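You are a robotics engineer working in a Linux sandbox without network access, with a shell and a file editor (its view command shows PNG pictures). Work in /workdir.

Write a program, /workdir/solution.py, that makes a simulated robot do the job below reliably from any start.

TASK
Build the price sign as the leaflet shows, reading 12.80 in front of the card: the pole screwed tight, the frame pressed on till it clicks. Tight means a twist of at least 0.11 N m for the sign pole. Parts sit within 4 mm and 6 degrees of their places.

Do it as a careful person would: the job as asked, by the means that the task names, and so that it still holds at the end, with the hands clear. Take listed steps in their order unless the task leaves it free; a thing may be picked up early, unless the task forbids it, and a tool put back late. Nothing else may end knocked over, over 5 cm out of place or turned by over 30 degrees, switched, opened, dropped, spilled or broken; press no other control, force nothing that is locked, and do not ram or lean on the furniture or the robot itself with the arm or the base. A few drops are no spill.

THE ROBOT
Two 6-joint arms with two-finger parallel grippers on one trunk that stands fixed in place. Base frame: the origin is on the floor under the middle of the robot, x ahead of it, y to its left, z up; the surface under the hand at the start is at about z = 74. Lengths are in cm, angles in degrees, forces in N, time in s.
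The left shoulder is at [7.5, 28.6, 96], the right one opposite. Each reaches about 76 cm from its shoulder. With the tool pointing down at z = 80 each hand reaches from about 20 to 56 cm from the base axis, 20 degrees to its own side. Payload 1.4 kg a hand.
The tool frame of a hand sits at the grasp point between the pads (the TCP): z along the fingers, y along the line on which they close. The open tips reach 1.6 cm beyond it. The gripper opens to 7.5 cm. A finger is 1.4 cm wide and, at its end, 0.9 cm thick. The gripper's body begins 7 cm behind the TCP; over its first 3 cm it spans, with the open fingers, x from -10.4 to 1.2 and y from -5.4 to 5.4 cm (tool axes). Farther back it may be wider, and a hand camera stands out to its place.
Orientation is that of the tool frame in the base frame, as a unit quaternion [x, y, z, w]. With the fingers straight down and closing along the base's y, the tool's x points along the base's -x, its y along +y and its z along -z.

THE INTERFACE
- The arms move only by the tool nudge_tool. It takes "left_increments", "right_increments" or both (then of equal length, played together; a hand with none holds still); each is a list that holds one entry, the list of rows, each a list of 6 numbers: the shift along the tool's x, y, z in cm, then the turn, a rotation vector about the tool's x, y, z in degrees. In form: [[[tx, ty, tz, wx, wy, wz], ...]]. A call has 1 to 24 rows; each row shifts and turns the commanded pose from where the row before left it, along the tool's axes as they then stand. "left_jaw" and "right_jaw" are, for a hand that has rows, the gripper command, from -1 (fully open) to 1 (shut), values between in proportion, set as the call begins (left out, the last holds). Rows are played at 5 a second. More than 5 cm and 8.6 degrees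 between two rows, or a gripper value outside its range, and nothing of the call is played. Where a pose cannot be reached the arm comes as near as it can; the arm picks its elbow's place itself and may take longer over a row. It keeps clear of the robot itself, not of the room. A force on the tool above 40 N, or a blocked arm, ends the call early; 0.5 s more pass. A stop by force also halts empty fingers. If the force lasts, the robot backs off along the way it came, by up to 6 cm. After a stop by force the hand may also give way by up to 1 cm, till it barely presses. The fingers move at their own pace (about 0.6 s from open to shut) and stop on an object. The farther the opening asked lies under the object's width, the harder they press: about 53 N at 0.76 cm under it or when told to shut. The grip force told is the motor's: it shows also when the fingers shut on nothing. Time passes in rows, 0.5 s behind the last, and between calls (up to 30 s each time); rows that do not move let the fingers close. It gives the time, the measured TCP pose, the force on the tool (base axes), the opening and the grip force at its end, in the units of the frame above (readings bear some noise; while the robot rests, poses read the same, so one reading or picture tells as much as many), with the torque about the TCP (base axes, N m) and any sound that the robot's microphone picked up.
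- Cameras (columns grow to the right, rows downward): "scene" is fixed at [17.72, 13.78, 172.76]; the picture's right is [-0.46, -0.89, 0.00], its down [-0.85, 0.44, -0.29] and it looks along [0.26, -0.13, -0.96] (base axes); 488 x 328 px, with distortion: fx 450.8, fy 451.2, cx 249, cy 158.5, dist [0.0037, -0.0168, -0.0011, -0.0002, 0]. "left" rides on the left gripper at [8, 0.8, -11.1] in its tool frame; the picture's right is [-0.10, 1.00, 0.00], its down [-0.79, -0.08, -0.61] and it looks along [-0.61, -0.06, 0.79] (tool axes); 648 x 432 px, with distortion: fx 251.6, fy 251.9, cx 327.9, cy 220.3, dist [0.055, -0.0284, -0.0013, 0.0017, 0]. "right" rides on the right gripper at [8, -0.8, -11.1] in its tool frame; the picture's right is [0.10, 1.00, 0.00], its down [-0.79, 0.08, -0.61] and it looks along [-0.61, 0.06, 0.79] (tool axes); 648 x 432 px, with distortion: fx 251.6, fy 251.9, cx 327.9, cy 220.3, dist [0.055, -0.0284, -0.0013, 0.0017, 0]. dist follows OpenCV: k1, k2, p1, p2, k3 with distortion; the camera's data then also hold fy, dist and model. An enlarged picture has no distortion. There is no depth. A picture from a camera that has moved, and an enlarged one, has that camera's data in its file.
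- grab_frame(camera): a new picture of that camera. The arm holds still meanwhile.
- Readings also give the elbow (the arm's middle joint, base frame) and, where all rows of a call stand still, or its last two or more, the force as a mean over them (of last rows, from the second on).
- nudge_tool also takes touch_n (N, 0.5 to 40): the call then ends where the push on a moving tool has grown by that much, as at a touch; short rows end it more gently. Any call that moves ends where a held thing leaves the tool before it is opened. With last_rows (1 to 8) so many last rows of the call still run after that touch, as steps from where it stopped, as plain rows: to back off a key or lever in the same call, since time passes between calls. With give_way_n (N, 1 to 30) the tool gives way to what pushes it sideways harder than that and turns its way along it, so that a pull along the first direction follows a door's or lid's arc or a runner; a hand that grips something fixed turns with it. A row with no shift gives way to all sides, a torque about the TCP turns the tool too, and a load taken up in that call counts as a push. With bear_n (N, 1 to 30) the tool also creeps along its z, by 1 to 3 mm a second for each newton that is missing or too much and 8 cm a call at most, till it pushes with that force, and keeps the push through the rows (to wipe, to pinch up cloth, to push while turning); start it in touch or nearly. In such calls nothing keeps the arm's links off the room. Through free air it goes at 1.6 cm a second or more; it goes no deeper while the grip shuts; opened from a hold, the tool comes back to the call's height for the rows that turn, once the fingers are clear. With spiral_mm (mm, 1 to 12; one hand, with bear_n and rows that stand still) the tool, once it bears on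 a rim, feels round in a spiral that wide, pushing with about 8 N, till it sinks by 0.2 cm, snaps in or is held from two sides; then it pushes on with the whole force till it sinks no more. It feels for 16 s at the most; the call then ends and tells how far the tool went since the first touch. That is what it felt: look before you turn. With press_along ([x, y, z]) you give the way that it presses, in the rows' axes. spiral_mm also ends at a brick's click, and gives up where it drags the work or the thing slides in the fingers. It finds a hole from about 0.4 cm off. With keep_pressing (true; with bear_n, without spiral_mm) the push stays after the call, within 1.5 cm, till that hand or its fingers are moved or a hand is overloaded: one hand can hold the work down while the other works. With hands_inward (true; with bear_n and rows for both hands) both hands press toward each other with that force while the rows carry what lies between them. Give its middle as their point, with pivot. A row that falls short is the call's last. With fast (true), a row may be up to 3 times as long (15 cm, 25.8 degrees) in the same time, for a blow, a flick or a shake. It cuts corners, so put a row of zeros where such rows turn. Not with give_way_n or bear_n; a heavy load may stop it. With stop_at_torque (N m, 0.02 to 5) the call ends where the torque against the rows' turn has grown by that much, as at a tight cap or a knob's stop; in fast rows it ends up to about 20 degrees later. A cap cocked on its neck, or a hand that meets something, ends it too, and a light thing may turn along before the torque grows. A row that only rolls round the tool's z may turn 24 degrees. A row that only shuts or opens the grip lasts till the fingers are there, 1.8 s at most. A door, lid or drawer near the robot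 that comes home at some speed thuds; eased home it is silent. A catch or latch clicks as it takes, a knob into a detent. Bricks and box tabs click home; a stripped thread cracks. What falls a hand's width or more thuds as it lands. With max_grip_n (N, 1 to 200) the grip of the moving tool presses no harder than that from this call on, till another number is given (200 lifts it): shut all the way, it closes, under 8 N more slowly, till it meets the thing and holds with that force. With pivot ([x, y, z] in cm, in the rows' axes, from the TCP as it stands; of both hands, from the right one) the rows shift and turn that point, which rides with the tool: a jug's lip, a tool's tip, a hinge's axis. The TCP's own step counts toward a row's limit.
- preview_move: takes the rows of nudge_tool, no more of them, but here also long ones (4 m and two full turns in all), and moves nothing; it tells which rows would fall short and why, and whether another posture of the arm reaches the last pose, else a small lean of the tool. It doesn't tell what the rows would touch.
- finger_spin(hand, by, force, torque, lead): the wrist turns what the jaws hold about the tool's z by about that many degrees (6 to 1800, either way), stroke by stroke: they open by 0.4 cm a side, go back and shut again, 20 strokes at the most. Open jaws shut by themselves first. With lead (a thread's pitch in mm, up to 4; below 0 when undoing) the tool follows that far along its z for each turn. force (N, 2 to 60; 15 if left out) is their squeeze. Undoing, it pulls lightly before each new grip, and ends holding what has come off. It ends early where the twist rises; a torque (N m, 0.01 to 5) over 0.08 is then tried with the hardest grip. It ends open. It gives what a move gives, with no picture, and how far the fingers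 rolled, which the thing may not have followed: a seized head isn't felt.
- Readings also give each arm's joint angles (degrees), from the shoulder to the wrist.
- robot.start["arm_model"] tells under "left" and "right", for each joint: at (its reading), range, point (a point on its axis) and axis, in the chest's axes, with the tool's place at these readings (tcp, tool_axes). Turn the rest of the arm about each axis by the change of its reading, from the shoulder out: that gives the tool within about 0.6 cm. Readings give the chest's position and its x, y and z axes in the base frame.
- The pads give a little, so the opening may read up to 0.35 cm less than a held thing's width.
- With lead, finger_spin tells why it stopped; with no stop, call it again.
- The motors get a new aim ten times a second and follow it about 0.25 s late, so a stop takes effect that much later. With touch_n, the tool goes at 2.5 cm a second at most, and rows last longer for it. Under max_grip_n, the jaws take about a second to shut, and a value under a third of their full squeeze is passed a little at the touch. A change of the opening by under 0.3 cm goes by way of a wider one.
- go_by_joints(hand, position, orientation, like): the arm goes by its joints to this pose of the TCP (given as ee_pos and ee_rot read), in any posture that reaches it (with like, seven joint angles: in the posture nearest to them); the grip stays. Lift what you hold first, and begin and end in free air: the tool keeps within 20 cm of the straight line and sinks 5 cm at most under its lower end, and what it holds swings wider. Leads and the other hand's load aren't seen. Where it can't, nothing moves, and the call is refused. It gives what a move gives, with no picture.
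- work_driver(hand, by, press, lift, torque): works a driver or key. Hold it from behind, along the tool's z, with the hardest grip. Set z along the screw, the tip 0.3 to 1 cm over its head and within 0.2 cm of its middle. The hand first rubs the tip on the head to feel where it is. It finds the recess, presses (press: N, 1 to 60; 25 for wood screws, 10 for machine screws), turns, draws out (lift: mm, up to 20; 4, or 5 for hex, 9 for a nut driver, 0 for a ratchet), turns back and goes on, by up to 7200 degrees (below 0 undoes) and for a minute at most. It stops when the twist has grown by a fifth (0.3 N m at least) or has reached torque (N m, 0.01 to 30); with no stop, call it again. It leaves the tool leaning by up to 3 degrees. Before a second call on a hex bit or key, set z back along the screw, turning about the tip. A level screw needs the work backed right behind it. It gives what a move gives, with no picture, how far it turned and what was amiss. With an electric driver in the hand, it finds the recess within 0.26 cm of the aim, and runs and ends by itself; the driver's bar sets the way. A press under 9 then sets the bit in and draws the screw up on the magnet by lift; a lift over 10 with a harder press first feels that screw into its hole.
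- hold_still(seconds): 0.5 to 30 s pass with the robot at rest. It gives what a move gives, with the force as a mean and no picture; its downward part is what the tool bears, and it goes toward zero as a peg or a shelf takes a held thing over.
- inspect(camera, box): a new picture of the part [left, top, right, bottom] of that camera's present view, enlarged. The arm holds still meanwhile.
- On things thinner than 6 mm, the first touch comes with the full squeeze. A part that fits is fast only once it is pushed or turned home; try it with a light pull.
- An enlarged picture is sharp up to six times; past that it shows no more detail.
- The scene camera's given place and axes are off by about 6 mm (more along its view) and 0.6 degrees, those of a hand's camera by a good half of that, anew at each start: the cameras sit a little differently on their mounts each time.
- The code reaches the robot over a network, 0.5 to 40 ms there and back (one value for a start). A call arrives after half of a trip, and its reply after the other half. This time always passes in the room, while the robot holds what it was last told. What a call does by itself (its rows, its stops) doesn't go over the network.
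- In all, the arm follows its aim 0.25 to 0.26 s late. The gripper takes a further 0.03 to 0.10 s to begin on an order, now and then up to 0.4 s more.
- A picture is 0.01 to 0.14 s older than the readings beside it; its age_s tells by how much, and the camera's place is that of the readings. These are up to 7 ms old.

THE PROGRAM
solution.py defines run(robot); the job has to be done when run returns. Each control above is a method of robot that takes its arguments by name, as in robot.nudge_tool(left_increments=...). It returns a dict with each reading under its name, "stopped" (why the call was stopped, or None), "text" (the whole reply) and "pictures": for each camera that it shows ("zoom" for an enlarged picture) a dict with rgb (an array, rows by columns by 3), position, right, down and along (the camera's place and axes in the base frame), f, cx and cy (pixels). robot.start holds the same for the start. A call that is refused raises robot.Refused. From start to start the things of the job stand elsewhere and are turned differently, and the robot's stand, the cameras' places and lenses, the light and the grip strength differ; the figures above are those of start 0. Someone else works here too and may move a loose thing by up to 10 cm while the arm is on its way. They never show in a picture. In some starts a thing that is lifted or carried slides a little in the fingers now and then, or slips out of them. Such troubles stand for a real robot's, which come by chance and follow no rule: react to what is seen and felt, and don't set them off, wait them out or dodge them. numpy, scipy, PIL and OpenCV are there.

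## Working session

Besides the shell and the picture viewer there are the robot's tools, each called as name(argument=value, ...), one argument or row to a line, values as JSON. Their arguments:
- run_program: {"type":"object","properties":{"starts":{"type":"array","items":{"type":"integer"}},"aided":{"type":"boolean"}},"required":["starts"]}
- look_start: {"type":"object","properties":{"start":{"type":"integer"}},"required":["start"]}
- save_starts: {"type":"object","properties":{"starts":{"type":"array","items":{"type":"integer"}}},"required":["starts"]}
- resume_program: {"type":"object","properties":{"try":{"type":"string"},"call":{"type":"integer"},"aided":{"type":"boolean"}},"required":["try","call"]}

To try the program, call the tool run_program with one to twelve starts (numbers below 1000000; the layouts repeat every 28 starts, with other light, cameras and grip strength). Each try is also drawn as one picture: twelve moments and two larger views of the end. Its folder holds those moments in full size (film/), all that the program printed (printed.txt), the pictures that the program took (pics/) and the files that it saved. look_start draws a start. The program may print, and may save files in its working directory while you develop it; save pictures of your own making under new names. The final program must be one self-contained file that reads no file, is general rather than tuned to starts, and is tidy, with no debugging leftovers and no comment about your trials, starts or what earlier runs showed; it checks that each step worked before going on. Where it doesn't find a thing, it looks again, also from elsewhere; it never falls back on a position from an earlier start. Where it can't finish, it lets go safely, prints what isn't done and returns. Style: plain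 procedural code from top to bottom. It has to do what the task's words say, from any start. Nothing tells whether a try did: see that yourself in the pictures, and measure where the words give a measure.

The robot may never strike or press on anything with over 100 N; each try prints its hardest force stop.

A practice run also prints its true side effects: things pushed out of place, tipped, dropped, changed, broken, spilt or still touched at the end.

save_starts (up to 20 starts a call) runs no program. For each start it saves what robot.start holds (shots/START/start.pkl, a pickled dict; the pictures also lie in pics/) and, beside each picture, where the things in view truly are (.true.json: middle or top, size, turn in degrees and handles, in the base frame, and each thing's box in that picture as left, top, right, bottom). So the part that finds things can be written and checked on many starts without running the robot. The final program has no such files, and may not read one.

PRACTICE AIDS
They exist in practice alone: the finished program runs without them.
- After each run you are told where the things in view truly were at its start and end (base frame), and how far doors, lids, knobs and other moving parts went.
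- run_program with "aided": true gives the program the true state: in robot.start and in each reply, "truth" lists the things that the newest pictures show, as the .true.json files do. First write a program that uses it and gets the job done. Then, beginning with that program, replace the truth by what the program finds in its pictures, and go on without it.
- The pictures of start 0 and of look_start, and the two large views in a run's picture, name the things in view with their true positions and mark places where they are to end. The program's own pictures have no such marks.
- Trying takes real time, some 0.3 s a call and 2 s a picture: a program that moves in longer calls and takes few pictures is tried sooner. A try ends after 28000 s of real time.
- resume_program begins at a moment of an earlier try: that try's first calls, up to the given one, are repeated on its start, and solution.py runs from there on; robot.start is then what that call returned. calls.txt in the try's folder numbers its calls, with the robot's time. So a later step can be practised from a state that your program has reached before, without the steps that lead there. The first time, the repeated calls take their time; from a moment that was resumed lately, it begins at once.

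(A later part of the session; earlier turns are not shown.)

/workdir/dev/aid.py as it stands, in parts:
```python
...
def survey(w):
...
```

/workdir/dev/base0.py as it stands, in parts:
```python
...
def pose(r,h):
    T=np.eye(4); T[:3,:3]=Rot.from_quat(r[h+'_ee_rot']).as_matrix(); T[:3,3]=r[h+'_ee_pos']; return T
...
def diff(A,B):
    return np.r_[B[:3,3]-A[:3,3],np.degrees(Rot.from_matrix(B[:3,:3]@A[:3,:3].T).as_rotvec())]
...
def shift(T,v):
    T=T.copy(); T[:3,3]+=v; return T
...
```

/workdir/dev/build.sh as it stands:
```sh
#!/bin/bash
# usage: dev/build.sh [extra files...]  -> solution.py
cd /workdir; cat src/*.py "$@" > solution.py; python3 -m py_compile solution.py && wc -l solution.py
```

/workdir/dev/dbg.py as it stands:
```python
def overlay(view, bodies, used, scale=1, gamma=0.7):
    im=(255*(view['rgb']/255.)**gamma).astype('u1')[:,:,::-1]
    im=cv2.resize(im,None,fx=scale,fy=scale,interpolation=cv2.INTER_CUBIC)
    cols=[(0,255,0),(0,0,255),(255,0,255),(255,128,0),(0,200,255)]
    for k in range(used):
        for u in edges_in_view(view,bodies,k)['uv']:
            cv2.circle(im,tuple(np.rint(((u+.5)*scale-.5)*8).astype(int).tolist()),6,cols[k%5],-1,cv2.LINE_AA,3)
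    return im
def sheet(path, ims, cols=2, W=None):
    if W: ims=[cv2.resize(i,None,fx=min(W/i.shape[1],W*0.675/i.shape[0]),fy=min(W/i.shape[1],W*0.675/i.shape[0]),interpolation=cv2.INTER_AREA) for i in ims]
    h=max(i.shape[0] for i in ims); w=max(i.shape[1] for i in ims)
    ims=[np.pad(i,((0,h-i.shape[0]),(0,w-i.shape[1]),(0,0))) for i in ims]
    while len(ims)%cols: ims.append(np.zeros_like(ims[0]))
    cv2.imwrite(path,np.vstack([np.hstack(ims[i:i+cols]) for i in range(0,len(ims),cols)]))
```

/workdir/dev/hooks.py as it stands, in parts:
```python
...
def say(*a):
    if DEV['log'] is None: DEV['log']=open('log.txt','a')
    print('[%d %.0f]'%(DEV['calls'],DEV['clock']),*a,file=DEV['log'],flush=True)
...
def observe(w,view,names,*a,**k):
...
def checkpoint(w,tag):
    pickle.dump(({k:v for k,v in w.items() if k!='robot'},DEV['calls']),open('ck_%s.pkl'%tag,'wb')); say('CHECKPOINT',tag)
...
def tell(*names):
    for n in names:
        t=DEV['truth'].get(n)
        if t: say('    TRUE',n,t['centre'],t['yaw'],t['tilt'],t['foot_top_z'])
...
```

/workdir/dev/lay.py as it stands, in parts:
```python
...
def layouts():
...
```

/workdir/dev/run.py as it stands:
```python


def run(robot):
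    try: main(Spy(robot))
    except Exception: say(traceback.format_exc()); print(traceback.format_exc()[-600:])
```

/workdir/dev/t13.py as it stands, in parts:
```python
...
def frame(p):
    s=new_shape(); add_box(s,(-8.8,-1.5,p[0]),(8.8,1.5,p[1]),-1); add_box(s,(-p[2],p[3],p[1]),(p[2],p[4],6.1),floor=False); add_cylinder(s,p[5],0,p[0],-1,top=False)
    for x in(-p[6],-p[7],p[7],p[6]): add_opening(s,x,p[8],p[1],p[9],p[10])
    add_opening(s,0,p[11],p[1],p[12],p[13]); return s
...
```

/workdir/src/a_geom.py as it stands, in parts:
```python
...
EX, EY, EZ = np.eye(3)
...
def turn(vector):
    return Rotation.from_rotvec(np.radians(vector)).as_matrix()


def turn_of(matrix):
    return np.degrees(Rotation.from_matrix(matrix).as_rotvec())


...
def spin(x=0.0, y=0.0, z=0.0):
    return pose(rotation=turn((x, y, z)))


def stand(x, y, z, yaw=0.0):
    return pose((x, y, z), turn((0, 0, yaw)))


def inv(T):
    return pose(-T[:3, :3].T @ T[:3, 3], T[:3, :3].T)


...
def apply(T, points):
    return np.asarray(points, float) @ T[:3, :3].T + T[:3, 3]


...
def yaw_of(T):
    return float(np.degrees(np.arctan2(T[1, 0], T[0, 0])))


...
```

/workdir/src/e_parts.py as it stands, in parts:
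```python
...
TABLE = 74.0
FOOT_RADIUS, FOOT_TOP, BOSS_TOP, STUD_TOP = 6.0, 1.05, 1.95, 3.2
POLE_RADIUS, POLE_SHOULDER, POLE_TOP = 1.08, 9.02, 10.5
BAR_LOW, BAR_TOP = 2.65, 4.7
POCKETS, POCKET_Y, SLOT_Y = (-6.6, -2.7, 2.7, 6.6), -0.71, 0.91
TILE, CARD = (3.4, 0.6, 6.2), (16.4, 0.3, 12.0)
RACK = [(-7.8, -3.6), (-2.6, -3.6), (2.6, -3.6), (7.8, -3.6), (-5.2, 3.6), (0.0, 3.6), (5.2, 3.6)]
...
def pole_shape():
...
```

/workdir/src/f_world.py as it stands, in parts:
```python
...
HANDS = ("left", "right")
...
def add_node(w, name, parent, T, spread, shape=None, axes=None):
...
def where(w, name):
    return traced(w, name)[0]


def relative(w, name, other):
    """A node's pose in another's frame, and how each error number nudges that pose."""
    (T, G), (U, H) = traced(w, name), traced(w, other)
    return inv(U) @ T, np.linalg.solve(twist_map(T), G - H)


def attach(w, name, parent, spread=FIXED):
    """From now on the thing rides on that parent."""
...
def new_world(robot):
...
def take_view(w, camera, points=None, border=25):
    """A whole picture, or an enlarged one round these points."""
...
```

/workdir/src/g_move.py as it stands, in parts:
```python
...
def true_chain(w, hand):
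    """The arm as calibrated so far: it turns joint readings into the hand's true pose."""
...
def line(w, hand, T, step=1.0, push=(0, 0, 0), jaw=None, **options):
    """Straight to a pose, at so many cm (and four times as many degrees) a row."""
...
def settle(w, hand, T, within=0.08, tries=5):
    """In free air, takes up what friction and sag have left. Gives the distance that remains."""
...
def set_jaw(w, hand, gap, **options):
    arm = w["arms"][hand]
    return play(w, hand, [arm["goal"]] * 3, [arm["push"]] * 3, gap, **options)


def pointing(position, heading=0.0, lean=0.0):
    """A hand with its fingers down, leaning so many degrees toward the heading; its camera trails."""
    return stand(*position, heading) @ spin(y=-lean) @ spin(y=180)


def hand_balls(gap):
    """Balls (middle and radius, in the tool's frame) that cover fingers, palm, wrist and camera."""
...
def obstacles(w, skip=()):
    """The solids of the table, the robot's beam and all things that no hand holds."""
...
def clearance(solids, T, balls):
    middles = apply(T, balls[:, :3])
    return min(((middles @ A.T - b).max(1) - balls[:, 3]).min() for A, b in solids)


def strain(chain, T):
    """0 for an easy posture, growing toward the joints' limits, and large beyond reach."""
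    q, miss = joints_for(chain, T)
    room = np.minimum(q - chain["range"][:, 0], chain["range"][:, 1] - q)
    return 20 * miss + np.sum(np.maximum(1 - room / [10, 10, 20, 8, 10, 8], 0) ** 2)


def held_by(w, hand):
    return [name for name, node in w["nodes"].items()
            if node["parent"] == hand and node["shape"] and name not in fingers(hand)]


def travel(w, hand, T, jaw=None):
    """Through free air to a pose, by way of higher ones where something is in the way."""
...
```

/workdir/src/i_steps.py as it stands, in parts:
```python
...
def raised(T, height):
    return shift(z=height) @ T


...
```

run_program(
  starts=[0,4],
)

```text
start 0: the program ran to its end; ended at 135 s after 103 calls; force stops 0; side effects: none; picture: runs/018_start0/film.png
truly, at the start (base frame, cm): number one tile middle [40.9, -19.6, 77.6], turned -94.0 degrees; number two tile middle [33.6, -21.7, 77.6], turned -94.0 degrees; number eight tile middle [34.7, -6.1, 77.6], turned -94.0 degrees; number zero tile middle [41.7, -9.3, 77.6], turned -94.0 degrees; rice wine card middle [48.8, -16.7, 80.5], turned -94.0 degrees; sign pole middle [35.7, 26.3, 80.4], turned -87.0 degrees; number frame middle [50.5, 27.6, 77.0], turned 111.0 degrees; number five tile middle [33.9, -16.5, 77.6], turned -94.0 degrees; number three tile middle [34.3, -11.3, 77.6], turned -94.0 degrees; number nine tile middle [41.3, -14.4, 77.6], turned -94.0 degrees; tile holder middle [37.7, -14.2, 75.0], turned -94.0 degrees; sign foot middle [43.1, 5.5, 75.6], turned -90.0 degrees; card holder middle [48.9, -16.7, 75.2], turned -94.0 degrees; peg board middle [40.7, 26.6, 75.2], turned -87.0 degrees; display hook middle [34.4, -45.1, 78.7], turned -90.0 degrees; display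 hook middle [34.4, -50.5, 78.7], turned -90.0 degrees
truly, at the end (base frame, cm): number one tile middle [40.9, -19.6, 77.6], turned -94.0 degrees; number two tile middle [33.6, -21.7, 77.6], turned -94.0 degrees; number eight tile middle [34.7, -6.1, 77.6], turned -94.0 degrees; number zero tile middle [41.7, -9.3, 77.6], turned -94.0 degrees; rice wine card middle [48.8, -16.7, 80.5], turned -94.0 degrees; sign pole middle [35.7, 26.3, 80.4], turned -87.0 degrees; number frame middle [50.5, 27.6, 77.0], turned 111.0 degrees; number nine tile middle [41.3, -14.4, 77.6], turned -94.0 degrees; card holder middle [48.9, -16.7, 75.2], turned -94.0 degrees; number three tile middle [34.3, -11.3, 77.6], turned -94.0 degrees; tile holder middle [37.7, -14.2, 75.0], turned -94.0 degrees; number five tile middle [33.9, -16.5, 77.6], turned -94.0 degrees; sign foot middle [43.1, 5.5, 75.6], turned -90.0 degrees; peg board middle [40.7, 26.6, 75.2], turned -87.0 degrees; leaflet middle [69.5, 12.8, 87.3], turned -94.0 degrees; leaflet middle [71.7, -36.5, 87.3], turned -90.0 degrees

start 4: the program ran to its end; ended at 134 s after 103 calls; force stops 0; side effects: none; picture: runs/018_start4/film.png
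truly, at the start (base frame, cm): number one tile middle [42.3, -19.8, 77.6], turned -84.0 degrees; number two tile middle [35.4, -23.2, 77.6], turned -84.0 degrees; number eight tile middle [33.8, -7.7, 77.6], turned -84.0 degrees; number zero tile middle [41.2, -9.5, 77.6], turned -84.0 degrees; rice wine card middle [48.9, -14.2, 80.5], turned -89.0 degrees; sign pole middle [30.4, 31.8, 80.4], turned -96.0 degrees; number frame middle [39.8, 30.8, 78.2], turned -96.0 degrees; display hook middle [29.4, -45.5, 78.7], turned -90.0 degrees; display hook middle [29.4, -50.9, 78.7], turned -90.0 degrees; display hook middle [29.4, -40.1, 78.7], turned -90.0 degrees; sign foot middle [38.1, 10.5, 75.6], turned -90.0 degrees; hook holder middle [31.4, -45.5, 76.8], turned -90.0 degrees; chalk box middle [27.6, -63.5, 79.3], turned -95.0 degrees; number three tile middle [34.3, -12.9, 77.6], turned -84.0 degrees; peg board middle [35.3, 31.3, 75.2], turned -96.0 degrees; number nine tile middle [41.7, -14.7, 77.6], turned -84.0 degrees
truly, at the end (base frame, cm): number one tile middle [42.3, -19.8, 77.6], turned -84.0 degrees; number two tile middle [35.4, -23.2, 77.6], turned -84.0 degrees; number eight tile middle [33.8, -7.7, 77.6], turned -84.0 degrees; number zero tile middle [41.2, -9.5, 77.6], turned -84.0 degrees; rice wine card middle [48.9, -14.2, 80.5], turned -89.0 degrees; sign pole middle [30.4, 31.8, 80.4], turned -96.0 degrees; number frame middle [39.8, 30.8, 78.2], turned -96.0 degrees; number nine tile middle [41.7, -14.7, 77.6], turned -84.0 degrees; card holder middle [49.0, -14.2, 75.2], turned -89.0 degrees; number three tile middle [34.3, -12.9, 77.6], turned -84.0 degrees; peg board middle [35.3, 31.3, 75.2], turned -96.0 degrees; tile holder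 middle [38.2, -15.1, 75.0], turned -84.0 degrees; number five tile middle [34.9, -18.0, 77.6], turned -84.0 degrees; leaflet middle [63.3, 13.9, 87.3], turned -88.0 degrees; sign foot middle [38.1, 10.5, 75.6], turned -90.0 degrees; leaflet middle [66.7, -31.5, 87.3], turned -90.0 degrees
```

```bash
cd /workdir && cat > dev/t20.py <<'E'
import pickle,numpy as np,matplotlib; matplotlib.use('Agg')
import matplotlib.pyplot as plt
fig,ax=plt.subplots(2,6,figsize=(15,5.5))
for r,s in enumerate((0,4)):
    o=pickle.load(open(f'runs/018_start{s}/fr.pkl','rb'))
    g=np.array([x[1] for x in o]); q=np.array([x[2] for x in o]); tag=np.array([x[0] for x in o])
    e=g-q; half=np.arange(len(o))>=len(o)//2
    for j in range(6):
        dq=np.r_[0,np.diff(q[:,j])]
        for h,c in ((0,'b'),(1,'r')):
            m=(tag=='move')&(half==h); ax[r,j].plot(np.clip(dq[m],-1.5,1.5),e[m,j],c+'.')
        m=tag=='hold'; ax[r,j].plot(dq[m],e[m,j],'gx'); ax[r,j].grid()
plt.tight_layout(); plt.savefig('pics/fr.png',dpi=70)
E
python3 dev/t20.py 2>&1 | tail -3
```

```text
    import pickle,numpy as np,matplotlib; matplotlib.use('Agg')
    ^^^^^^^^^^^^^^^^^^^^^^^^^^^^^^^^^^^^
ModuleNotFoundError: No module named 'matplotlib'
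```

```bash
cd /workdir && cat > dev/t20.py <<'E'
import pickle,numpy as np,cv2
rows=[]
for r,s in enumerate((0,4)):
    o=pickle.load(open(f'runs/018_start{s}/fr.pkl','rb'))
    g=np.array([x[1] for x in o]); q=np.array([x[2] for x in o]); tag=np.array([x[0] for x in o])
    e=g-q; half=np.arange(len(o))>=len(o)//2; ims=[]
    for j in range(6):
        dq=np.r_[0,np.diff(q[:,j])]; im=np.full((240,200,3),255,'u1')
        for y in np.arange(-1.5,1.6,.5): cv2.line(im,(0,int(120-y*75)),(200,int(120-y*75)),(200,200,200) if y else (0,0,0))
        cv2.line(im,(100,0),(100,240),(0,0,0)); cv2.line(im,(0,0),(0,240),(0,0,0))
        for i in range(len(o)):
            c=(0,180,0) if tag[i]=='hold' else ((255,0,0),(0,0,255))[int(half[i])]
            cv2.circle(im,(int(100+np.clip(dq[i],-1.5,1.5)*62),int(120-e[i,j]*75)),2,c,-1)
        ims.append(im)
    rows.append(np.hstack(ims))
cv2.imwrite('pics/fr.png',np.vstack(rows))
E
python3 dev/t20.py 2>&1 | tail -3
```

```text
(no output)
```

View /workdir/pics/fr.png

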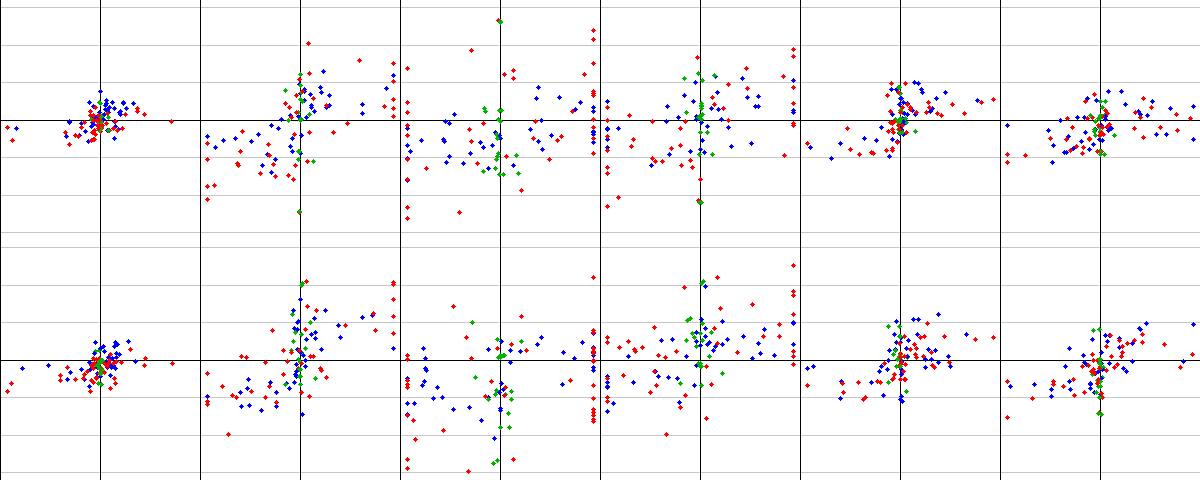

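```bash
cd /workdir && cat > dev/t21.py <<'E'
import pickle,numpy as np
np.set_printoptions(precision=2,suppress=True,linewidth=200,floatmode='fixed',sign=' ')
o=pickle.load(open(f'runs/018_start0/fr.pkl','rb'))
for i in range(1,24):
    print(o[i][0][0],'dgoal',o[i][1]-o[i-1][1],'dq',o[i][2]-o[i-1][2],'e',o[i][1]-o[i][2])
print(o[5][2])
E
python3 dev/t21.py
```

```text
m dgoal [ 0.06  0.27 -0.48  0.37  0.05 -0.01] dq [ 0.21  0.00 -0.00 -0.06  0.08  0.12] e [ 0.23  0.61 -0.73  0.04 -0.05 -0.10]
h dgoal [ 0.00  0.00  0.00  0.00  0.00  0.00] dq [-0.00  0.00 -0.00 -0.00 -0.00 -0.00] e [ 0.23  0.61 -0.73  0.04 -0.05 -0.10]
h dgoal [ 0.00  0.00  0.00  0.00  0.00  0.00] dq [ 0.00  0.01 -0.00 -0.00 -0.03 -0.08] e [ 0.23  0.60 -0.72  0.04 -0.02 -0.02]
m dgoal [ 0.13 -0.13  0.09 -0.06 -0.09  0.02] dq [ 0.10  0.07 -0.26  0.02  0.03  0.14] e [ 0.26  0.41 -0.36 -0.04 -0.14 -0.14]
m dgoal [-0.02 -0.91  1.90 -1.35 -0.19  0.35] dq [ 0.12 -0.15  1.29 -0.78 -0.04 -0.05] e [ 0.12 -0.35  0.24 -0.61 -0.29  0.26]
m dgoal [-0.15  0.70 -1.42  2.81 -0.99 -1.23] dq [-0.02  0.23 -0.91  2.10 -0.97 -0.54] e [-0.01  0.11 -0.26  0.10 -0.32 -0.43]
m dgoal [-0.00 -0.40  0.59 -0.67  0.38  0.24] dq [-0.04 -0.30  0.62 -0.55  0.04 -0.07] e [ 0.03  0.01 -0.29 -0.02  0.02 -0.12]
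m dgoal [-0.79  0.59 -0.57 -0.21 -0.67 -0.61] dq [-0.54  0.43 -0.82  0.04 -0.16 -0.51] e [-0.21  0.17 -0.04 -0.27 -0.49 -0.22]
m dgoal [-0.13 -1.91  2.61 -1.64  0.81  0.28] dq [-0.29 -1.37  2.72 -1.79  0.03  0.16] e [-0.05 -0.37 -0.15 -0.12  0.29 -0.11]
m dgoal [-0.47 -0.62  1.03 -0.45  0.05  0.20] dq [-0.49 -0.53  0.59 -0.15 -0.06 -0.20] e [-0.03 -0.46  0.29 -0.41  0.41  0.29]
m dgoal [ 0.47  0.92 -1.47  0.56  0.26  0.33] dq [ 0.33 -0.01 -0.59 -0.10  0.52  0.41] e [ 0.11  0.48 -0.59  0.25  0.15  0.21]
h dgoal [ 0.00  0.00  0.00  0.00  0.00  0.00] dq [ 0.04  0.01 -0.06  0.03  0.02  0.05] e [ 0.07  0.46 -0.52  0.22  0.13  0.17]
h dgoal [ 0.00  0.00  0.00  0.00  0.00  0.00] dq [ 0.01  0.01 -0.04  0.02  0.04  0.09] e [ 0.06  0.46 -0.49  0.20  0.09  0.08]
m dgoal [ 0.02  0.21 -0.69  0.25  0.26 -0.13] dq [-0.10  0.47 -0.89  0.30 -0.05  0.03] e [ 0.17  0.20 -0.29  0.14  0.40 -0.07]
m dgoal [ 0.57  0.90 -0.60  0.01  0.70  0.58] dq [ 0.53  1.00 -0.87  0.50  0.74  0.13] e [ 0.21  0.09 -0.02 -0.35  0.37  0.38]
m dgoal [ 0.18  2.04 -0.43 -1.08 -1.03  0.91] dq [ 0.24  1.54 -0.11 -1.32 -0.39  1.14] e [ 0.15  0.60 -0.33 -0.11 -0.27  0.15]
m dgoal [ 0.12 -0.69  0.12  0.14  0.17 -0.02] dq [ 0.08 -0.15 -0.01  0.11  0.03  0.09] e [ 0.19  0.06 -0.21 -0.08 -0.13  0.04]
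m dgoal [ 0.05 -0.98  0.57 -0.27  0.45  0.05] dq [ 0.09 -0.40  0.49 -0.53  0.20  0.08] e [ 0.14 -0.53 -0.13  0.18  0.13  0.01]
m dgoal [-0.07  1.29 -1.79  0.96 -0.32 -0.58] dq [-0.17  0.33 -1.57  0.95 -0.01 -0.18] e [ 0.24  0.43 -0.34  0.19 -0.19 -0.40]
m dgoal [-0.25  1.40 -2.39  0.88  0.52  2.65] dq [ 0.23  1.40 -2.22  0.77  0.26  2.06] e [-0.24  0.43 -0.51  0.30  0.08  0.19]
m dgoal [ 0.09 -0.86  1.18 -0.35 -0.13 -1.00] dq [-0.12  0.01  0.67 -0.05 -0.13 -0.43] e [-0.03 -0.45 -0.00  0.00  0.07 -0.38]
h dgoal [ 0.00  0.00  0.00  0.00  0.00  0.00] dq [-0.00 -0.03  0.01 -0.03  0.11  0.07] e [-0.03 -0.42 -0.01  0.03 -0.03 -0.46]
h dgoal [ 0.00  0.00  0.00  0.00  0.00  0.00] dq [ 0.00 -0.00 -0.02  0.02  0.00  0.00] e [-0.03 -0.42  0.01  0.01 -0.03 -0.46]
[ 35.34  25.78  78.09  54.52  62.14 -49.08]
```

```bash
cd /workdir
cat dev/lay.py; cat dev/lib.py | head -20; python3 - <<'E'
import sys; sys.path.insert(0,'dev')
from lay import layouts
L=layouts()
for s,t in L.items():
    def f(n): 
        x=t.get(n); return '(%.0f,%.0f,%d)'%(x['centre'][0],x['centre'][1],x['yaw']) if x else '-'
    print(s,'foot',f('sign foot'),'rack',f('tile holder'),'card',f('rice wine card'),'easel',f('card holder'),'board',f('peg board'),'frame',f('number frame'),t['number frame']['tilt'] if 'number frame' in t else '')
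E
```

```text
import json,glob,pickle,numpy as np
def layouts():
    out={}
    for s in sorted(int(x.split('/')[3]) for x in glob.glob('/workdir/shots/*/start.pkl')):
        th={}
        for c in ['scene','left','right']:
            for t in json.load(open(f'/workdir/shots/{s}/pics/000_{c}.true.json'))['things']: th[t['name']]=t
        d={}
        a,b=np.array(th['number eight tile']['centre']),np.array(th['number one tile']['centre']); yaw=th['number one tile']['yaw']
        Y=np.array([-np.sin(np.radians(yaw)),np.cos(np.radians(yaw)),0]); X=np.array([Y[1],-Y[0],0])
        c=(a+b)/2+1.3*X; d['holder']=(c[0],c[1],74,yaw)
        t=th['rice wine card']; d['card']=(*t['centre'][:2],74,t['yaw'])
        t=th['sign pole']; d['pole']=(*t['centre'][:2],75.2,t['yaw']); a=np.radians(t['yaw']); d['board']=(t['centre'][0]-5*np.sin(a),t['centre'][1]+5*np.cos(a),74,t['yaw'])
        d['frame']=th['number frame']
        if 'sign foot' in th: f=th['sign foot']['centre'][:2]
        elif 'chalk box' in th: f=np.array(th['chalk box']['centre'][:2])+[10.5,74]
        else: f={12:(38.1,.5),27:(48.1,10.5)}[s]
        d['foot']=(f[0],f[1],74,-90); out[s]=d
    return out
import pickle,glob,json,time,sys,os
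for f in sorted(glob.glob('/workdir/src/*.py'))+['/workdir/dev/dbg.py']: exec(compile(open(f).read(),f,'exec'))
np.set_printoptions(precision=2,suppress=True,linewidth=200)
def loadv(path):
    d=pickle.load(open(path,'rb')); d['tones']=cv2.GaussianBlur(np.log(d['rgb'].astype(np.float32)+16),(0,0),.8); return d
def bundle(build,p0,sp,items,stages=(8,6,4,3,3),sg=(1,1,1,5,5,5)):
    """items: dicts view, T (camera frame), others [(shape,T)]"""
    p=np.array(p0,float); n=len(p); sg=np.array(sg,float)
    for far in stages:
        sh=build(p); shd=[build(p+1e-5*e) for e in np.eye(n)]; data=[]
        for i,it in enumerate(items):
            v,T=it['view'],it['T']; e=edges_in_view(v,[(sh,T)]+it['others'],0)
            if not len(e['uv']): continue
            eye=inv(T)[:3,3]; base=shown_edges(sh,eye); idx=np.abs(base[None,:,:3]-e['points'][:,None]).sum(2).argmin(1)
            Jp=np.zeros((len(idx),n))
            for j,s in enumerate(shd):
                b=shown_edges(s,eye)
                if b.shape==base.shape: Jp[:,j]=(e['rate'][:,:3]*(b[idx,:3]-base[idx,:3])).sum(1)*1e5
            G,S=edge_profiles(v,e['uv'],e['normal'],e['sign'],far); data.append((i,np.c_[Jp,e['rate']],G,S,e['weight']))
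        N=n+6*len(items); x=np.zeros(N); prior=np.r_[sp,np.tile(sg,len(items))]; cur=np.r_[p-p0,np.zeros(N-n)]
0 foot - rack - card - easel - board - frame - 
1 foot - rack - card - easel - board - frame - 
2 foot - rack - card - easel - board - frame - 
3 foot - rack - card - easel - board - frame - 
4 foot - rack - card - easel - board - frame - 
6 foot - rack - card - easel - board - frame - 
7 foot - rack - card - easel - board - frame - 
8 foot - rack - card - easel - board - frame - 
9 foot - rack - card - easel - board - frame - 
10 foot - rack - card - easel - board - frame - 
11 foot - rack - card - easel - board - frame - 
12 foot - rack - card - easel - board - frame - 
13 foot - rack - card - easel - board - frame - 
14 foot - rack - card - easel - board - frame - 
15 foot - rack - card - easel - board - frame - 
16 foot - rack - card - easel - board - frame - 
17 foot - rack - card - easel - board - frame - 
18 foot - rack - card - easel - board - frame - 
19 foot - rack - card - easel - board - frame - 
20 foot - rack - card - easel - board - frame - 
21 foot - rack - card - easel - board - frame - 
22 foot - rack - card - easel - board - frame - 
23 foot - rack - card - easel - board - frame - 
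24 foot - rack - card - easel - board - frame - 
25 foot - rack - card - easel - board - frame - 
26 foot - rack - card - easel - board - frame - 
27 foot - rack - card - easel - board - frame - 
33 foot - rack - card - easel - board - frame - 
```

```bash
cd /workdir && cat > dev/t22.py <<'E'
import sys; sys.path.insert(0,'dev')
exec(open('dev/lib.py').read())
from lay import layouts
class R: pass
r=R(); r.start=pickle.load(open('shots/0/start.pkl','rb')); w=new_world(r)
cl,cr=true_chain(w,'left'),true_chain(w,'right')
def foot_cost(x,y):
    b=np.degrees(np.arctan2(y-30,x-6))
    screw=max(strain(cl,pointing((x,y,83.9),b+a)) for a in (-95,-45,0,45,95))
    over=strain(cl,pointing((x,y,87),b+45))
    F=stand(x,y,85,-90)
    fr=strain(cl,raised(F,3)@pointing((0,0,4.1),0))
    ti=max(min(max(strain(cr,F@shift(px,-.7,z)@pointing((0,0,5.2),180,l)) for z in (2.8,6.5)) for l in (20,28,36,45)) for px in (-6.6,6.6))
    ca=min(max(strain(cr,F@shift(0,.9,z)@pointing((gx,0,11),180,l)) for z in (2.8,6.5)) for l in (30,40,50,60,70) for gx in (3,6.5))
    return screw,over,fr,ti,ca
for y in (15.5,10.5,5.5,.5,-4.5):
    print(y,' | '.join('%d:'%x+' '.join('%.1f'%min(c,9) for c in foot_cost(x,y)) for x in (30,33,38,41,44,48)))
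for s,d in layouts().items():
    C=stand(*d['card'][:2],74.5,d['card'][3])
    o=sorted((max(strain(cr,raised(C,z)@pointing((gx,0,11),180,l)) for z in (0,3)),l,gx) for l in (10,20,30,40,50,60,70) for gx in (0,3,6.5))
    H=stand(*d['holder'])
    t=max(min(max(strain(cr,raised(H,z)@shift(*RACK[k],.5)@pointing((0,0,5.2),180,l)) for z in (0,3)) for l in (20,28,36)) for k in (0,3,4,6))
    print(s,'foot',np.round(d['foot'][:2]),'rack',np.round(d['holder'])[[0,1,3]],'%.1f'%t,'card',np.round(d['card'])[[0,1,3]],'%.1f %d %.0f'%o[0], '%.1f'%min(x[0] for x in o if x[1]>=40))
E
python3 dev/t22.py
```

```text
15.5 30:0.0 0.0 0.0 0.0 0.0 | 33:0.0 0.0 0.0 0.0 0.0 | 38:0.0 0.0 0.0 9.0 0.0 | 41:0.1 0.0 0.1 9.0 0.0 | 44:0.0 0.0 0.0 9.0 0.0 | 48:0.0 0.0 0.2 9.0 0.0
10.5 30:0.0 0.0 0.0 0.0 0.0 | 33:0.0 0.0 0.0 0.0 0.0 | 38:0.1 0.0 0.0 0.0 0.0 | 41:0.0 0.0 0.0 0.1 0.0 | 44:0.0 0.0 0.1 9.0 0.0 | 48:0.1 0.1 9.0 9.0 0.0
5.5 30:0.0 0.0 0.0 0.0 0.0 | 33:0.1 0.0 0.0 0.0 0.0 | 38:0.0 0.0 0.0 0.0 0.0 | 41:0.0 0.0 0.0 0.0 0.0 | 44:0.0 0.0 2.9 0.0 0.0 | 48:9.0 9.0 9.0 9.0 0.0
0.5 30:0.1 0.0 0.0 0.0 0.0 | 33:0.1 0.0 0.0 0.0 0.0 | 38:0.1 0.0 0.3 0.0 0.0 | 41:0.0 0.0 9.0 0.0 0.0 | 44:9.0 9.0 9.0 0.0 0.0 | 48:9.0 9.0 9.0 0.1 0.0
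-4.5 30:0.0 0.0 0.1 0.0 0.0 | 33:0.0 0.0 0.7 0.0 0.0 | 38:0.6 0.5 9.0 0.0 0.0 | 41:9.0 9.0 9.0 0.0 0.0 | 44:9.0 9.0 9.0 0.0 0.0 | 48:9.0 9.0 9.0 0.0 0.0
0 foot [43.  6.] rack [ 38. -14. -94.] 0.0 card [ 49. -17. -94.] 0.0 10 6 0.0
1 foot [33.  6.] rack [  28.  -15. -106.] 0.1 card [ 43. -22. -86.] 0.0 30 0 0.0
2 foot [38. 10.] rack [ 34. -15. -75.] 0.0 card [ 51.  -8. -87.] 0.0 50 6 0.0
3 foot [48. 10.] rack [  42.  -12. -120.] 0.0 card [  58.  -17. -100.] 0.0 60 3 0.0
4 foot [38. 10.] rack [ 38. -15. -84.] 0.0 card [ 49. -14. -89.] 0.0 10 6 0.0
6 foot [53.  6.] rack [ 50. -13. -94.] 0.0 card [ 63. -13. -84.] 433.4 70 0 433.4
7 foot [48.  0.] rack [  46.  -25. -109.] 0.0 card [ 60. -16. -85.] 314.5 60 0 314.5
8 foot [38. -4.] rack [ 36. -25. -98.] 0.0 card [ 49. -27. -94.] 0.0 30 3 0.0
9 foot [38. 10.] rack [ 36. -12. -96.] 0.0 card [ 47.  -8. -93.] 0.0 70 0 0.0
10 foot [33.  0.] rack [ 33. -23. -83.] 0.0 card [ 44. -26. -89.] 0.0 30 0 0.0
11 foot [38. 10.] rack [ 33.  -9. -66.] 0.0 card [ 48. -16. -86.] 0.0 30 6 0.0
12 foot [38.  0.] rack [ 29. -23. -88.] 0.0 card [  47.  -21. -106.] 0.0 20 3 0.0
13 foot [43. 10.] rack [ 40.  -9. -98.] 0.0 card [ 54.  -2. -97.] 0.0 70 6 0.0
14 foot [43. 10.] rack [  41.  -13. -100.] 0.0 card [ 53. -14. -89.] 0.0 40 3 0.0
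15 foot [53. 10.] rack [ 48. -10. -83.] 0.0 card [  62.  -10. -108.] 0.0 50 6 0.0
16 foot [43. 16.] rack [  36.   -6. -113.] 0.0 card [ 55.  -1. -90.] 0.0 60 6 0.0
17 foot [33.  0.] rack [  30.  -23. -100.] 0.0 card [ 43. -26. -82.] 0.0 20 0 0.0
18 foot [53. 16.] rack [ 45.  -5. -91.] 0.0 card [  61.  -12. -108.] 0.0 50 6 0.0
19 foot [38.  6.] rack [ 33. -18. -78.] 0.0 card [ 50.  -8. -89.] 0.0 10 3 0.0
20 foot [48.  6.] rack [ 44. -19. -84.] 0.0 card [ 54. -13. -91.] 0.0 60 0 0.0
21 foot [33.  0.] rack [ 27. -20. -95.] 0.1 card [  43.  -20. -102.] 0.0 50 6 0.0
22 foot [38.  0.] rack [  33.  -23. -103.] 0.0 card [  47.  -22. -106.] 0.0 20 3 0.0
23 foot [48.  6.] rack [  44.  -16. -113.] 0.0 card [ 58. -22. -89.] 76.7 40 0 76.7
24 foot [33.  6.] rack [ 27. -16. -85.] 0.0 card [ 42. -16. -97.] 0.0 50 6 0.0
25 foot [38.  0.] rack [ 30. -21. -86.] 0.0 card [ 48. -20. -88.] 0.0 30 3 0.0
26 foot [48. -4.] rack [ 48. -30. -88.] 0.0 card [ 60. -22. -87.] 303.4 10 6 325.2
27 foot [48. 10.] rack [ 38.  -9. -92.] 0.0 card [ 55. -16. -96.] 0.0 50 6 0.0
33 foot [33.  6.] rack [ 29. -13. -94.] 0.0 card [  42.  -13. -103.] 0.0 40 6 0.0
```

```bash
cd /workdir && cat > src/i_steps.py <<'E'


# ---------------------------------------------------------------- looking, gripping and letting go

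def standing(w):
    return [name for name, node in w["nodes"].items()
            if node["shape"] and name not in HANDS and node["parent"] not in HANDS]


def outline(w, name):
    return apply(where(w, name), w["nodes"][name]["shape"]["edges"][:, :3])


def around(point, radius):
    return point + radius * np.vstack([np.eye(3), -np.eye(3)])


def look(w, hand, points=None):
    """Fits all that is in view. Gives each thing's match."""
    return observe(w, take_view(w, hand, points), held_by(w, hand) + standing(w))


def raised(T, height):
    return shift(z=height) @ T


def bearing(w, hand, point):
    way = point[:2] - where(w, hand + " base")[:2, 3]
    return float(np.degrees(np.arctan2(way[1], way[0])))


def park(w, hand):
    travel(w, hand, pointing((31, 33 if hand == "left" else -33, 99)), 7.5)


def choose_grip(w, hand, name, grips, places, opening):
    """Of the grips (the hand's pose in the thing's frame, and a handicap), the one that suits the arm best
    where the thing is and where it is to go."""
    chain, solids, balls = true_chain(w, hand), obstacles(w, [name]), hand_balls(opening)
    best = (np.inf, None)
    for G, cost in grips:
        for T in [where(w, name), raised(where(w, name), 3.5)] + places:
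            if cost < best[0]:
                cost += strain(chain, T @ G) + 2 * max(0, 1 - clearance(solids, T @ G, balls))
        best = min(best, (cost, G), key=lambda pair: pair[0])
    return best[1]


def shut_on(w, hand, name, G, width):
    """Shuts the fingers on a thing. G is the hand's pose in the thing's frame; the pads square it up."""
    set_jaw(w, hand, 0, max_grip_n=200)
    if abs(w["gap"][hand] - width) > 0.2:
        set_jaw(w, hand, 0)
    if not -0.2 < w["gap"][hand] - width < 0.3:
        return False
    T = relative(w, name, hand)[0]
    T = pose(rotation=turn(np.degrees(np.cross(T[:3, :3] @ G[:3, 1], EY)))) @ T
    T = shift(y=-(T @ G)[1, 3]) @ T
    add_node(w, name, hand, T, (0.15, 0.03, 0.15, 0.7, 1.5, 0.7), w["nodes"][name]["shape"], np.eye(4))
    return True


def pick(w, hand, name, G, width, opening, height):
    """Comes down on a thing from that height and grips it."""
    travel(w, hand, raised(where(w, name) @ G, height), opening)
    look(w, hand)
    settle(w, hand, raised(where(w, name) @ G, height), 0.2)
    look(w, hand, outline(w, name))
    line(w, hand, where(w, name) @ G)
    settle(w, hand, where(w, name) @ G, 0.12)
    look(w, hand)
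    settle(w, hand, where(w, name) @ G, 0.12)
    return shut_on(w, hand, name, G, width)


def hand_for(w, hand, name, parent, T):
    """The hand's pose that brings the held thing to T in the parent's frame."""
    return where(w, parent) @ T @ inv(relative(w, name, hand)[0])


def enter(w, hand, name, parent, mouth, tip, sway):
    """Brings the held thing's tip (a point of it) into an opening. The mouth is the thing's pose in the parent's
    frame with the tip level with the rim. On the rim it sways by that much, else lifts off and aims anew."""
    def over(height, x=0.0, y=0.0):
        return hand_for(w, hand, name, parent, shift(x, y, height) @ mouth)

    def miss():
        return apply(relative(w, name, parent)[0], tip) - apply(mouth, tip)

    def close_look():
        look(w, hand, around(apply(where(w, name), tip), 3))

    travel(w, hand, over(2.5))
    look(w, hand)
    settle(w, hand, over(2.5), 0.25)
    look(w, hand)
    for attempt in range(9):
        x, y = 0.05 * attempt ** 0.5 * np.array([np.cos(2.4 * attempt), np.sin(2.4 * attempt)])
        line(w, hand, over(0.5, x, y), 0.5)
        settle(w, hand, over(0.5, x, y), 0.12)
        close_look()
        settle(w, hand, over(0.35, x, y), 0.06)
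        say('above', name, miss())
        line(w, hand, over(-0.7, x, y), 0.15, (0, 0, -1.5))
        say('touch', miss())
        for size in (1, 1.8):
            if miss()[2] < -0.35:
                break
            for angle in np.radians(np.arange(90, 451, 60)):
                line(w, hand, over(-0.5, size * sway[0] * np.cos(angle), size * sway[1] * np.sin(angle)),
                     0.15, (0, 0, -1))
                if miss()[2] < -0.35:
                    break
            say('sway', size, miss())
        close_look()
        say('seen', miss())
        if miss()[2] < -0.3:
            return True
    return False


def let_go(w, hand, name, parent, opening, spread):
    """Takes the push off, opens the fingers and rises."""
    line(w, hand, where(w, hand))
    attach(w, name, parent, spread)
    set_jaw(w, hand, opening)
    line(w, hand, raised(where(w, hand), 4.5), 0.7)
E
cat > src/j_job.py <<'E'


# ---------------------------------------------------------------- the job

def twist_tight(w, hand, press):
    """Turns the gripped pole by one stroke, bearing down so that the foot stays. Tells whether it is tight."""
    def turned(T, angle):
        centre = where(w, "foot")[:3, 3]
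        return stand(*centre, -angle) @ shift(*-centre) @ T

    start = where(w, hand)
    line(w, hand, start, 1, press)
    for angle in (95, 190):
        if line(w, hand, turned(start, angle), 1.5, press, stop_at_torque=0.2)["stopped"]:
            start = where(w, hand)
            line(w, hand, start, 1, press)
            twist = line(w, hand, turned(start, 4), 0.5, press)[hand + "_wrist_torque"][2]
            say('twist', twist)
            return twist > 0.25
    return False


def fit_pole(w):
    hand = "left"
    here, heading = where(w, "pole")[:3, 3], bearing(w, hand, where(w, "foot")[:3, 3])
    grips = [(inv(where(w, "pole")) @ pointing(here + 7.7 * EZ, bearing(w, hand, here) + angle), abs(angle) / 300)
             for angle in ((60, 90) if here[0] < 30 else (0, 30, 60, 90))]
    if not pick(w, hand, "pole", choose_grip(w, hand, "pole", grips, [], 4.5), 2.1, 4.5, 5):
        return False
    line(w, hand, raised(where(w, hand), 3), 0.5)
    look(w, hand, outline(w, "pole"))
    held = inv(where(w, "foot")) @ pointing((0, 0, 0), heading + 95) @ relative(w, "pole", hand)[0]
    if not enter(w, hand, "pole", "foot", stand(0, 0, STUD_TOP, yaw_of(held)), (0, 0, 0), (0.25, 0.25)):
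        return False
    height = relative(w, "pole", hand)[0][2, 3]
    add_node(w, "pole", "foot", shift(z=2.3), (0.02, 0.02, 0.15, 0.3, 0.3, 0), pole_shape())
    for _ in range(10):
        tight = twist_tight(w, hand, (0, 0, -18))
        line(w, hand, where(w, hand))
        set_jaw(w, hand, 3.6)
        if tight:
            break
        for angle in (0, 95):
            T = pointing(apply(where(w, "foot"), (0, 0, 9.9)), heading + angle)
            line(w, hand, T, 2)
        look(w, hand)
        settle(w, hand, pointing(apply(where(w, "foot"), (0, 0, 9.9)), heading + 95), 0.1)
        set_jaw(w, hand, 0)
    add_node(w, "pole", "foot", shift(z=BOSS_TOP), (0.02, 0.02, 0.05, 0.2, 0.2, 0), pole_shape())
    line(w, hand, raised(where(w, hand), 5))
    look(w, hand)
    return tight


def fit_frame(w):
    hand = "left"
    G = choose_grip(w, hand, "frame", [(pointing((0, 0, 4.1), 0), 0), (pointing((0, 0, 4.1), 180), 2)], [], 5.5)
    if not pick(w, hand, "frame", G, 2.95, 5.5, 5):
        return False
    line(w, hand, raised(where(w, hand), 3), 0.5)
    look(w, hand)
    if not enter(w, hand, "frame", "pole", shift(z=POLE_TOP), (0, 0, 0), (0.25, 0.25)):
        return False
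    for force in (6, 11, 16, 22):
        reply = line(w, hand, hand_for(w, hand, "frame", "pole", shift(z=POLE_SHOULDER)), 0.15, (0, 0, -force))
        say('press', force, relative(w, "frame", "pole")[0][:3, 3], reply.get("heard"))
        if reply.get("heard"):
            break
    let_go(w, hand, "frame", "pole", 5, (0.1, 0.1, 0.2, 1, 1, 2))
    look(w, hand)
    look(w, hand, outline(w, "frame"))
    park(w, hand)
    return True


def fit_sheet(w, name, x, y, size, grips, tilt):
    """Puts a tile or the card into its pocket in the frame, one corner first."""
    hand, corner = "right", np.array([size[0] / 2, 0, 0])

    def tipped(inset, height, angle):
        return shift(x + corner[0] - inset, y, BAR_TOP + height) @ spin(y=angle) @ shift(*-corner)

    def press(T, push):
        line(w, hand, hand_for(w, hand, name, "frame", T), 0.25, where(w, "frame")[:3, :3] @ push)

    places = [where(w, "frame") @ T for T in (tipped(0.5, 2.5, tilt), tipped(0, -2, 0))]
    G = choose_grip(w, hand, name, grips, places, 2.6)
    say('grip', name, G[:3, 3], G[:3, 2])
    if not pick(w, hand, name, G, size[1], 2.6, 4):
        say('nogrip', w['gap'])
        return False
    line(w, hand, raised(where(w, hand), 3.5), 0.4)
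    look(w, hand)
    if not enter(w, hand, name, "frame", tipped(0.5, 0, tilt), corner, (0.05, 0.25)):
        return False
    press(tipped(-0.1, -0.6, tilt), (1, 0, -0.5))
    show_in(w, name, 'frame')
    press(tipped(-0.1, -0.6, 0), (1, 0, -1))
    show_in(w, name, 'frame')
    press(tipped(0, -2, 0), (0, 0, -3))
    show_in(w, name, 'frame')
    look(w, hand)
    show_in(w, name, 'frame')
    let_go(w, hand, name, "frame", 2.2, (0.1, 0.1, 0.3, 2, 2, 1))
    look(w, hand)
    show_in(w, name, 'frame')
    return True


def fit_tile(w, digit, x):
    grips = [(pointing((0, 0, 5.2), 180, lean), abs(lean - 30) / 100) for lean in (30, 22, 37, 45, 52, 60)]
    return fit_sheet(w, "tile " + digit, x, POCKET_Y, TILE, grips, 10)


def fit_card(w):
    grips = [(pointing((x, 0, 11), 180 - askew, lean), abs(lean - 40) / 100 + askew / 10 + (6 - x) / 20)
             for askew in (0, 8, 15, 22) for x in (6, 3) for lean in (40, 50, 60)]
    return fit_sheet(w, "card", 0, SLOT_Y, CARD, grips, 4)
E
cat >> dev/hooks.py <<'E'
def show_in(w,n,p):
    T=relative(w,n,p)[0]; say('    in',p,n,T[:3,3],turn_of(T[:3,:3]),force('right')[0])
E
cat > dev/m5.py <<'E'
WORDS={'1':'one','2':'two','8':'eight','0':'zero'}
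def main(robot):
    w=new_world(robot); survey(w)
    ok=fit_pole(w); say('POLE',ok); tell('sign pole','sign foot')
    ok=ok and fit_frame(w); say('FRAME',ok); tell('number frame'); checkpoint(w,'frame')
    if not ok: return
    for d,x in zip('1280',POCKETS):
        ok=fit_tile(w,d,x); say('TILE',d,ok); tell('number %s tile'%WORDS[d],'number frame'); checkpoint(w,'t'+d)
        if not ok: return
    say('CARD',fit_card(w)); tell('rice wine card','number frame'); park(w,'right')
E
sed -i 's/^def around.*$//' dev/aid.py; sed -i 's/FOOT_TOP, BOSS_TOP, STUD_TOP = 6.0, 1.05, 1.95, 3.2/FOOT_TOP, BOSS_TOP, STUD_TOP = 6.0, 1.05, 2.0, 3.2/' src/e_parts.py
dev/build.sh dev/hooks.py dev/aid.py dev/run.py dev/m5.py
```

```text
1128 solution.py
```

run_program(
  starts=[4,19,10],
  aided=true,
)

```text
start 4: the program ran to its end; ended at 481 s after 387 calls; force stops 0; side effects: none; picture: runs/019_start4/film.png
truly, at the start (base frame, cm): number one tile middle [42.3, -19.8, 77.6], turned -84.0 degrees; number two tile middle [35.4, -23.2, 77.6], turned -84.0 degrees; number eight tile middle [33.8, -7.7, 77.6], turned -84.0 degrees; number zero tile middle [41.2, -9.5, 77.6], turned -84.0 degrees; rice wine card middle [48.9, -14.2, 80.5], turned -89.0 degrees; sign pole middle [30.4, 31.8, 80.4], turned -96.0 degrees; number frame middle [39.8, 30.8, 78.2], turned -96.0 degrees; display hook middle [29.4, -45.5, 78.7], turned -90.0 degrees; display hook middle [29.4, -50.9, 78.7], turned -90.0 degrees; display hook middle [29.4, -40.1, 78.7], turned -90.0 degrees; sign foot middle [38.1, 10.5, 75.6], turned -90.0 degrees; hook holder middle [31.4, -45.5, 76.8], turned -90.0 degrees; chalk box middle [27.6, -63.5, 79.3], turned -95.0 degrees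; number three tile middle [34.3, -12.9, 77.6], turned -84.0 degrees; peg board middle [35.3, 31.3, 75.2], turned -96.0 degrees; number nine tile middle [41.7, -14.7, 77.6], turned -84.0 degrees
truly, at the end (base frame, cm): number one tile middle [37.4, 17.1, 91.1], turned -91.0 degrees; number two tile middle [37.4, 13.2, 91.1], turned -91.0 degrees; number eight tile middle [37.3, 8.0, 91.1], turned -91.0 degrees; number zero tile middle [37.2, 4.0, 91.1], turned -90.0 degrees; rice wine card middle [39.0, 10.6, 94.0], turned -91.0 degrees; sign pole middle [38.0, 10.6, 81.3], turned -38.0 degrees; number frame middle [38.0, 10.6, 88.1], turned -91.0 degrees; display hook middle [29.4, -40.1, 78.7], turned -90.0 degrees; display hook middle [29.4, -45.5, 78.7], turned -90.0 degrees; peg board middle [35.3, 31.3, 75.2], turned -96.0 degrees; number five tile middle [34.9, -18.0, 77.6], turned -84.0 degrees; hook holder middle [31.4, -45.5, 76.8], turned -90.0 degrees; display hook middle [29.4, -50.9, 78.7], turned -90.0 degrees; number three tile middle [34.3, -12.8, 77.6], turned -84.0 degrees; number nine tile middle [41.8, -14.7, 77.6], turned -84.0 degrees; tile holder middle [38.2, -15.1, 75.0], turned -84.0 degrees

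start 19: the program ran to its end; ended at 588 s after 503 calls; force stops 0; side effects: none; picture: runs/019_start19/film.png
truly, at the start (base frame, cm): number one tile middle [37.1, -22.3, 77.6], turned -78.0 degrees; number two tile middle [30.6, -26.3, 77.6], turned -78.0 degrees; number eight tile middle [27.4, -11.1, 77.6], turned -78.0 degrees; number zero tile middle [35.0, -12.1, 77.6], turned -78.0 degrees; rice wine card middle [50.1, -8.4, 80.5], turned -89.0 degrees; sign pole middle [30.3, 25.5, 80.4], turned -95.0 degrees; number frame middle [45.7, 26.1, 77.0], turned -26.0 degrees; number three tile middle [28.4, -16.2, 77.6], turned -78.0 degrees; number nine tile middle [36.0, -17.2, 77.6], turned -78.0 degrees; number five tile middle [29.5, -21.3, 77.6], turned -78.0 degrees; tile holder middle [32.5, -18.0, 75.0], turned -78.0 degrees; sign foot middle [38.1, 5.5, 75.6], turned -90.0 degrees; peg board middle [35.3, 25.0, 75.2], turned -95.0 degrees; card holder middle [50.2, -8.4, 75.2], turned -89.0 degrees; leaflet middle [64.8, 13.9, 87.3], turned -88.0 degrees; display hook middle [29.4, -45.1, 78.7], turned -90.0 degrees
truly, at the end (base frame, cm): number one tile middle [37.3, 12.2, 91.1], turned -90.0 degrees; number two tile middle [37.3, 8.3, 91.1], turned -91.0 degrees; number eight tile middle [37.3, 3.1, 91.1], turned -90.0 degrees; number zero tile middle [37.3, -0.9, 91.1], turned -90.0 degrees; rice wine card middle [38.7, 5.8, 94.0], turned -90.0 degrees; sign pole middle [38.0, 5.7, 81.3], turned -23.0 degrees; number frame middle [38.0, 5.7, 88.1], turned -90.0 degrees; display hook middle [29.4, -45.1, 78.7], turned -90.0 degrees; number five tile middle [29.5, -21.3, 77.6], turned -78.0 degrees; peg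 board middle [35.3, 25.0, 75.2], turned -95.0 degrees; number nine tile middle [36.0, -17.2, 77.6], turned -78.0 degrees; display hook middle [29.4, -50.5, 78.7], turned -90.0 degrees; number three tile middle [28.4, -16.2, 77.6], turned -78.0 degrees; tile holder middle [32.5, -18.0, 75.0], turned -78.0 degrees; hook holder middle [31.4, -50.5, 76.8], turned -90.0 degrees; display hook middle [29.5, -55.9, 78.7], turned -90.0 degrees

start 10: the program ran to its end; ended at 511 s after 417 calls; force stops 1, the hardest at 40 N; side effects: none; picture: runs/019_start10/film.png
truly, at the start (base frame, cm): number one tile middle [37.2, -27.8, 77.6], turned -83.0 degrees; number two tile middle [30.3, -31.2, 77.6], turned -83.0 degrees; number eight tile middle [28.5, -15.7, 77.6], turned -83.0 degrees; number zero tile middle [36.0, -17.4, 77.6], turned -83.0 degrees; rice wine card middle [43.6, -25.6, 80.5], turned -89.0 degrees; sign pole middle [33.2, 21.1, 80.4], turned -112.0 degrees; number frame middle [42.0, 17.5, 78.2], turned -112.0 degrees; display hook middle [24.4, -50.1, 78.7], turned -90.0 degrees; display hook middle [24.4, -55.5, 78.7], turned -90.0 degrees; display hook middle [24.4, -60.9, 78.7], turned -90.0 degrees; hook holder middle [26.4, -55.5, 76.8], turned -90.0 degrees; sign foot middle [33.1, 0.5, 75.6], turned -90.0 degrees; peg board middle [37.9, 19.2, 75.2], turned -112.0 degrees; chalk box middle [22.6, -73.5, 79.3], turned -95.0 degrees; number three tile middle [29.1, -20.9, 77.6], turned -83.0 degrees; number five tile middle [29.7, -26.0, 77.6], turned -83.0 degrees
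truly, at the end (base frame, cm): number one tile middle [32.4, 7.1, 91.1], turned -91.0 degrees; number two tile middle [32.3, 3.3, 91.1], turned -91.0 degrees; number eight tile middle [32.2, -2.0, 91.1], turned -91.0 degrees; number zero tile middle [32.1, -5.9, 91.1], turned -91.0 degrees; rice wine card middle [33.9, 0.5, 94.0], turned -91.0 degrees; sign pole middle [33.0, 0.6, 81.3], turned -47.0 degrees; number frame middle [33.0, 0.6, 88.1], turned -91.0 degrees; number five tile middle [29.7, -26.0, 77.6], turned -83.0 degrees; number nine tile middle [36.5, -22.6, 77.6], turned -83.0 degrees; number three tile middle [29.1, -20.9, 77.6], turned -83.0 degrees; tile holder middle [33.0, -23.0, 75.0], turned -83.0 degrees; display hook middle [24.4, -50.1, 78.7], turned -90.0 degrees; card holder middle [43.5, -25.5, 75.2], turned -88.0 degrees; peg board middle [37.9, 19.2, 75.2], turned -112.0 degrees; display hook middle [24.4, -55.5, 78.7], turned -90.0 degrees; hook holder middle [26.4, -55.5, 76.8], turned -90.0 degrees
```

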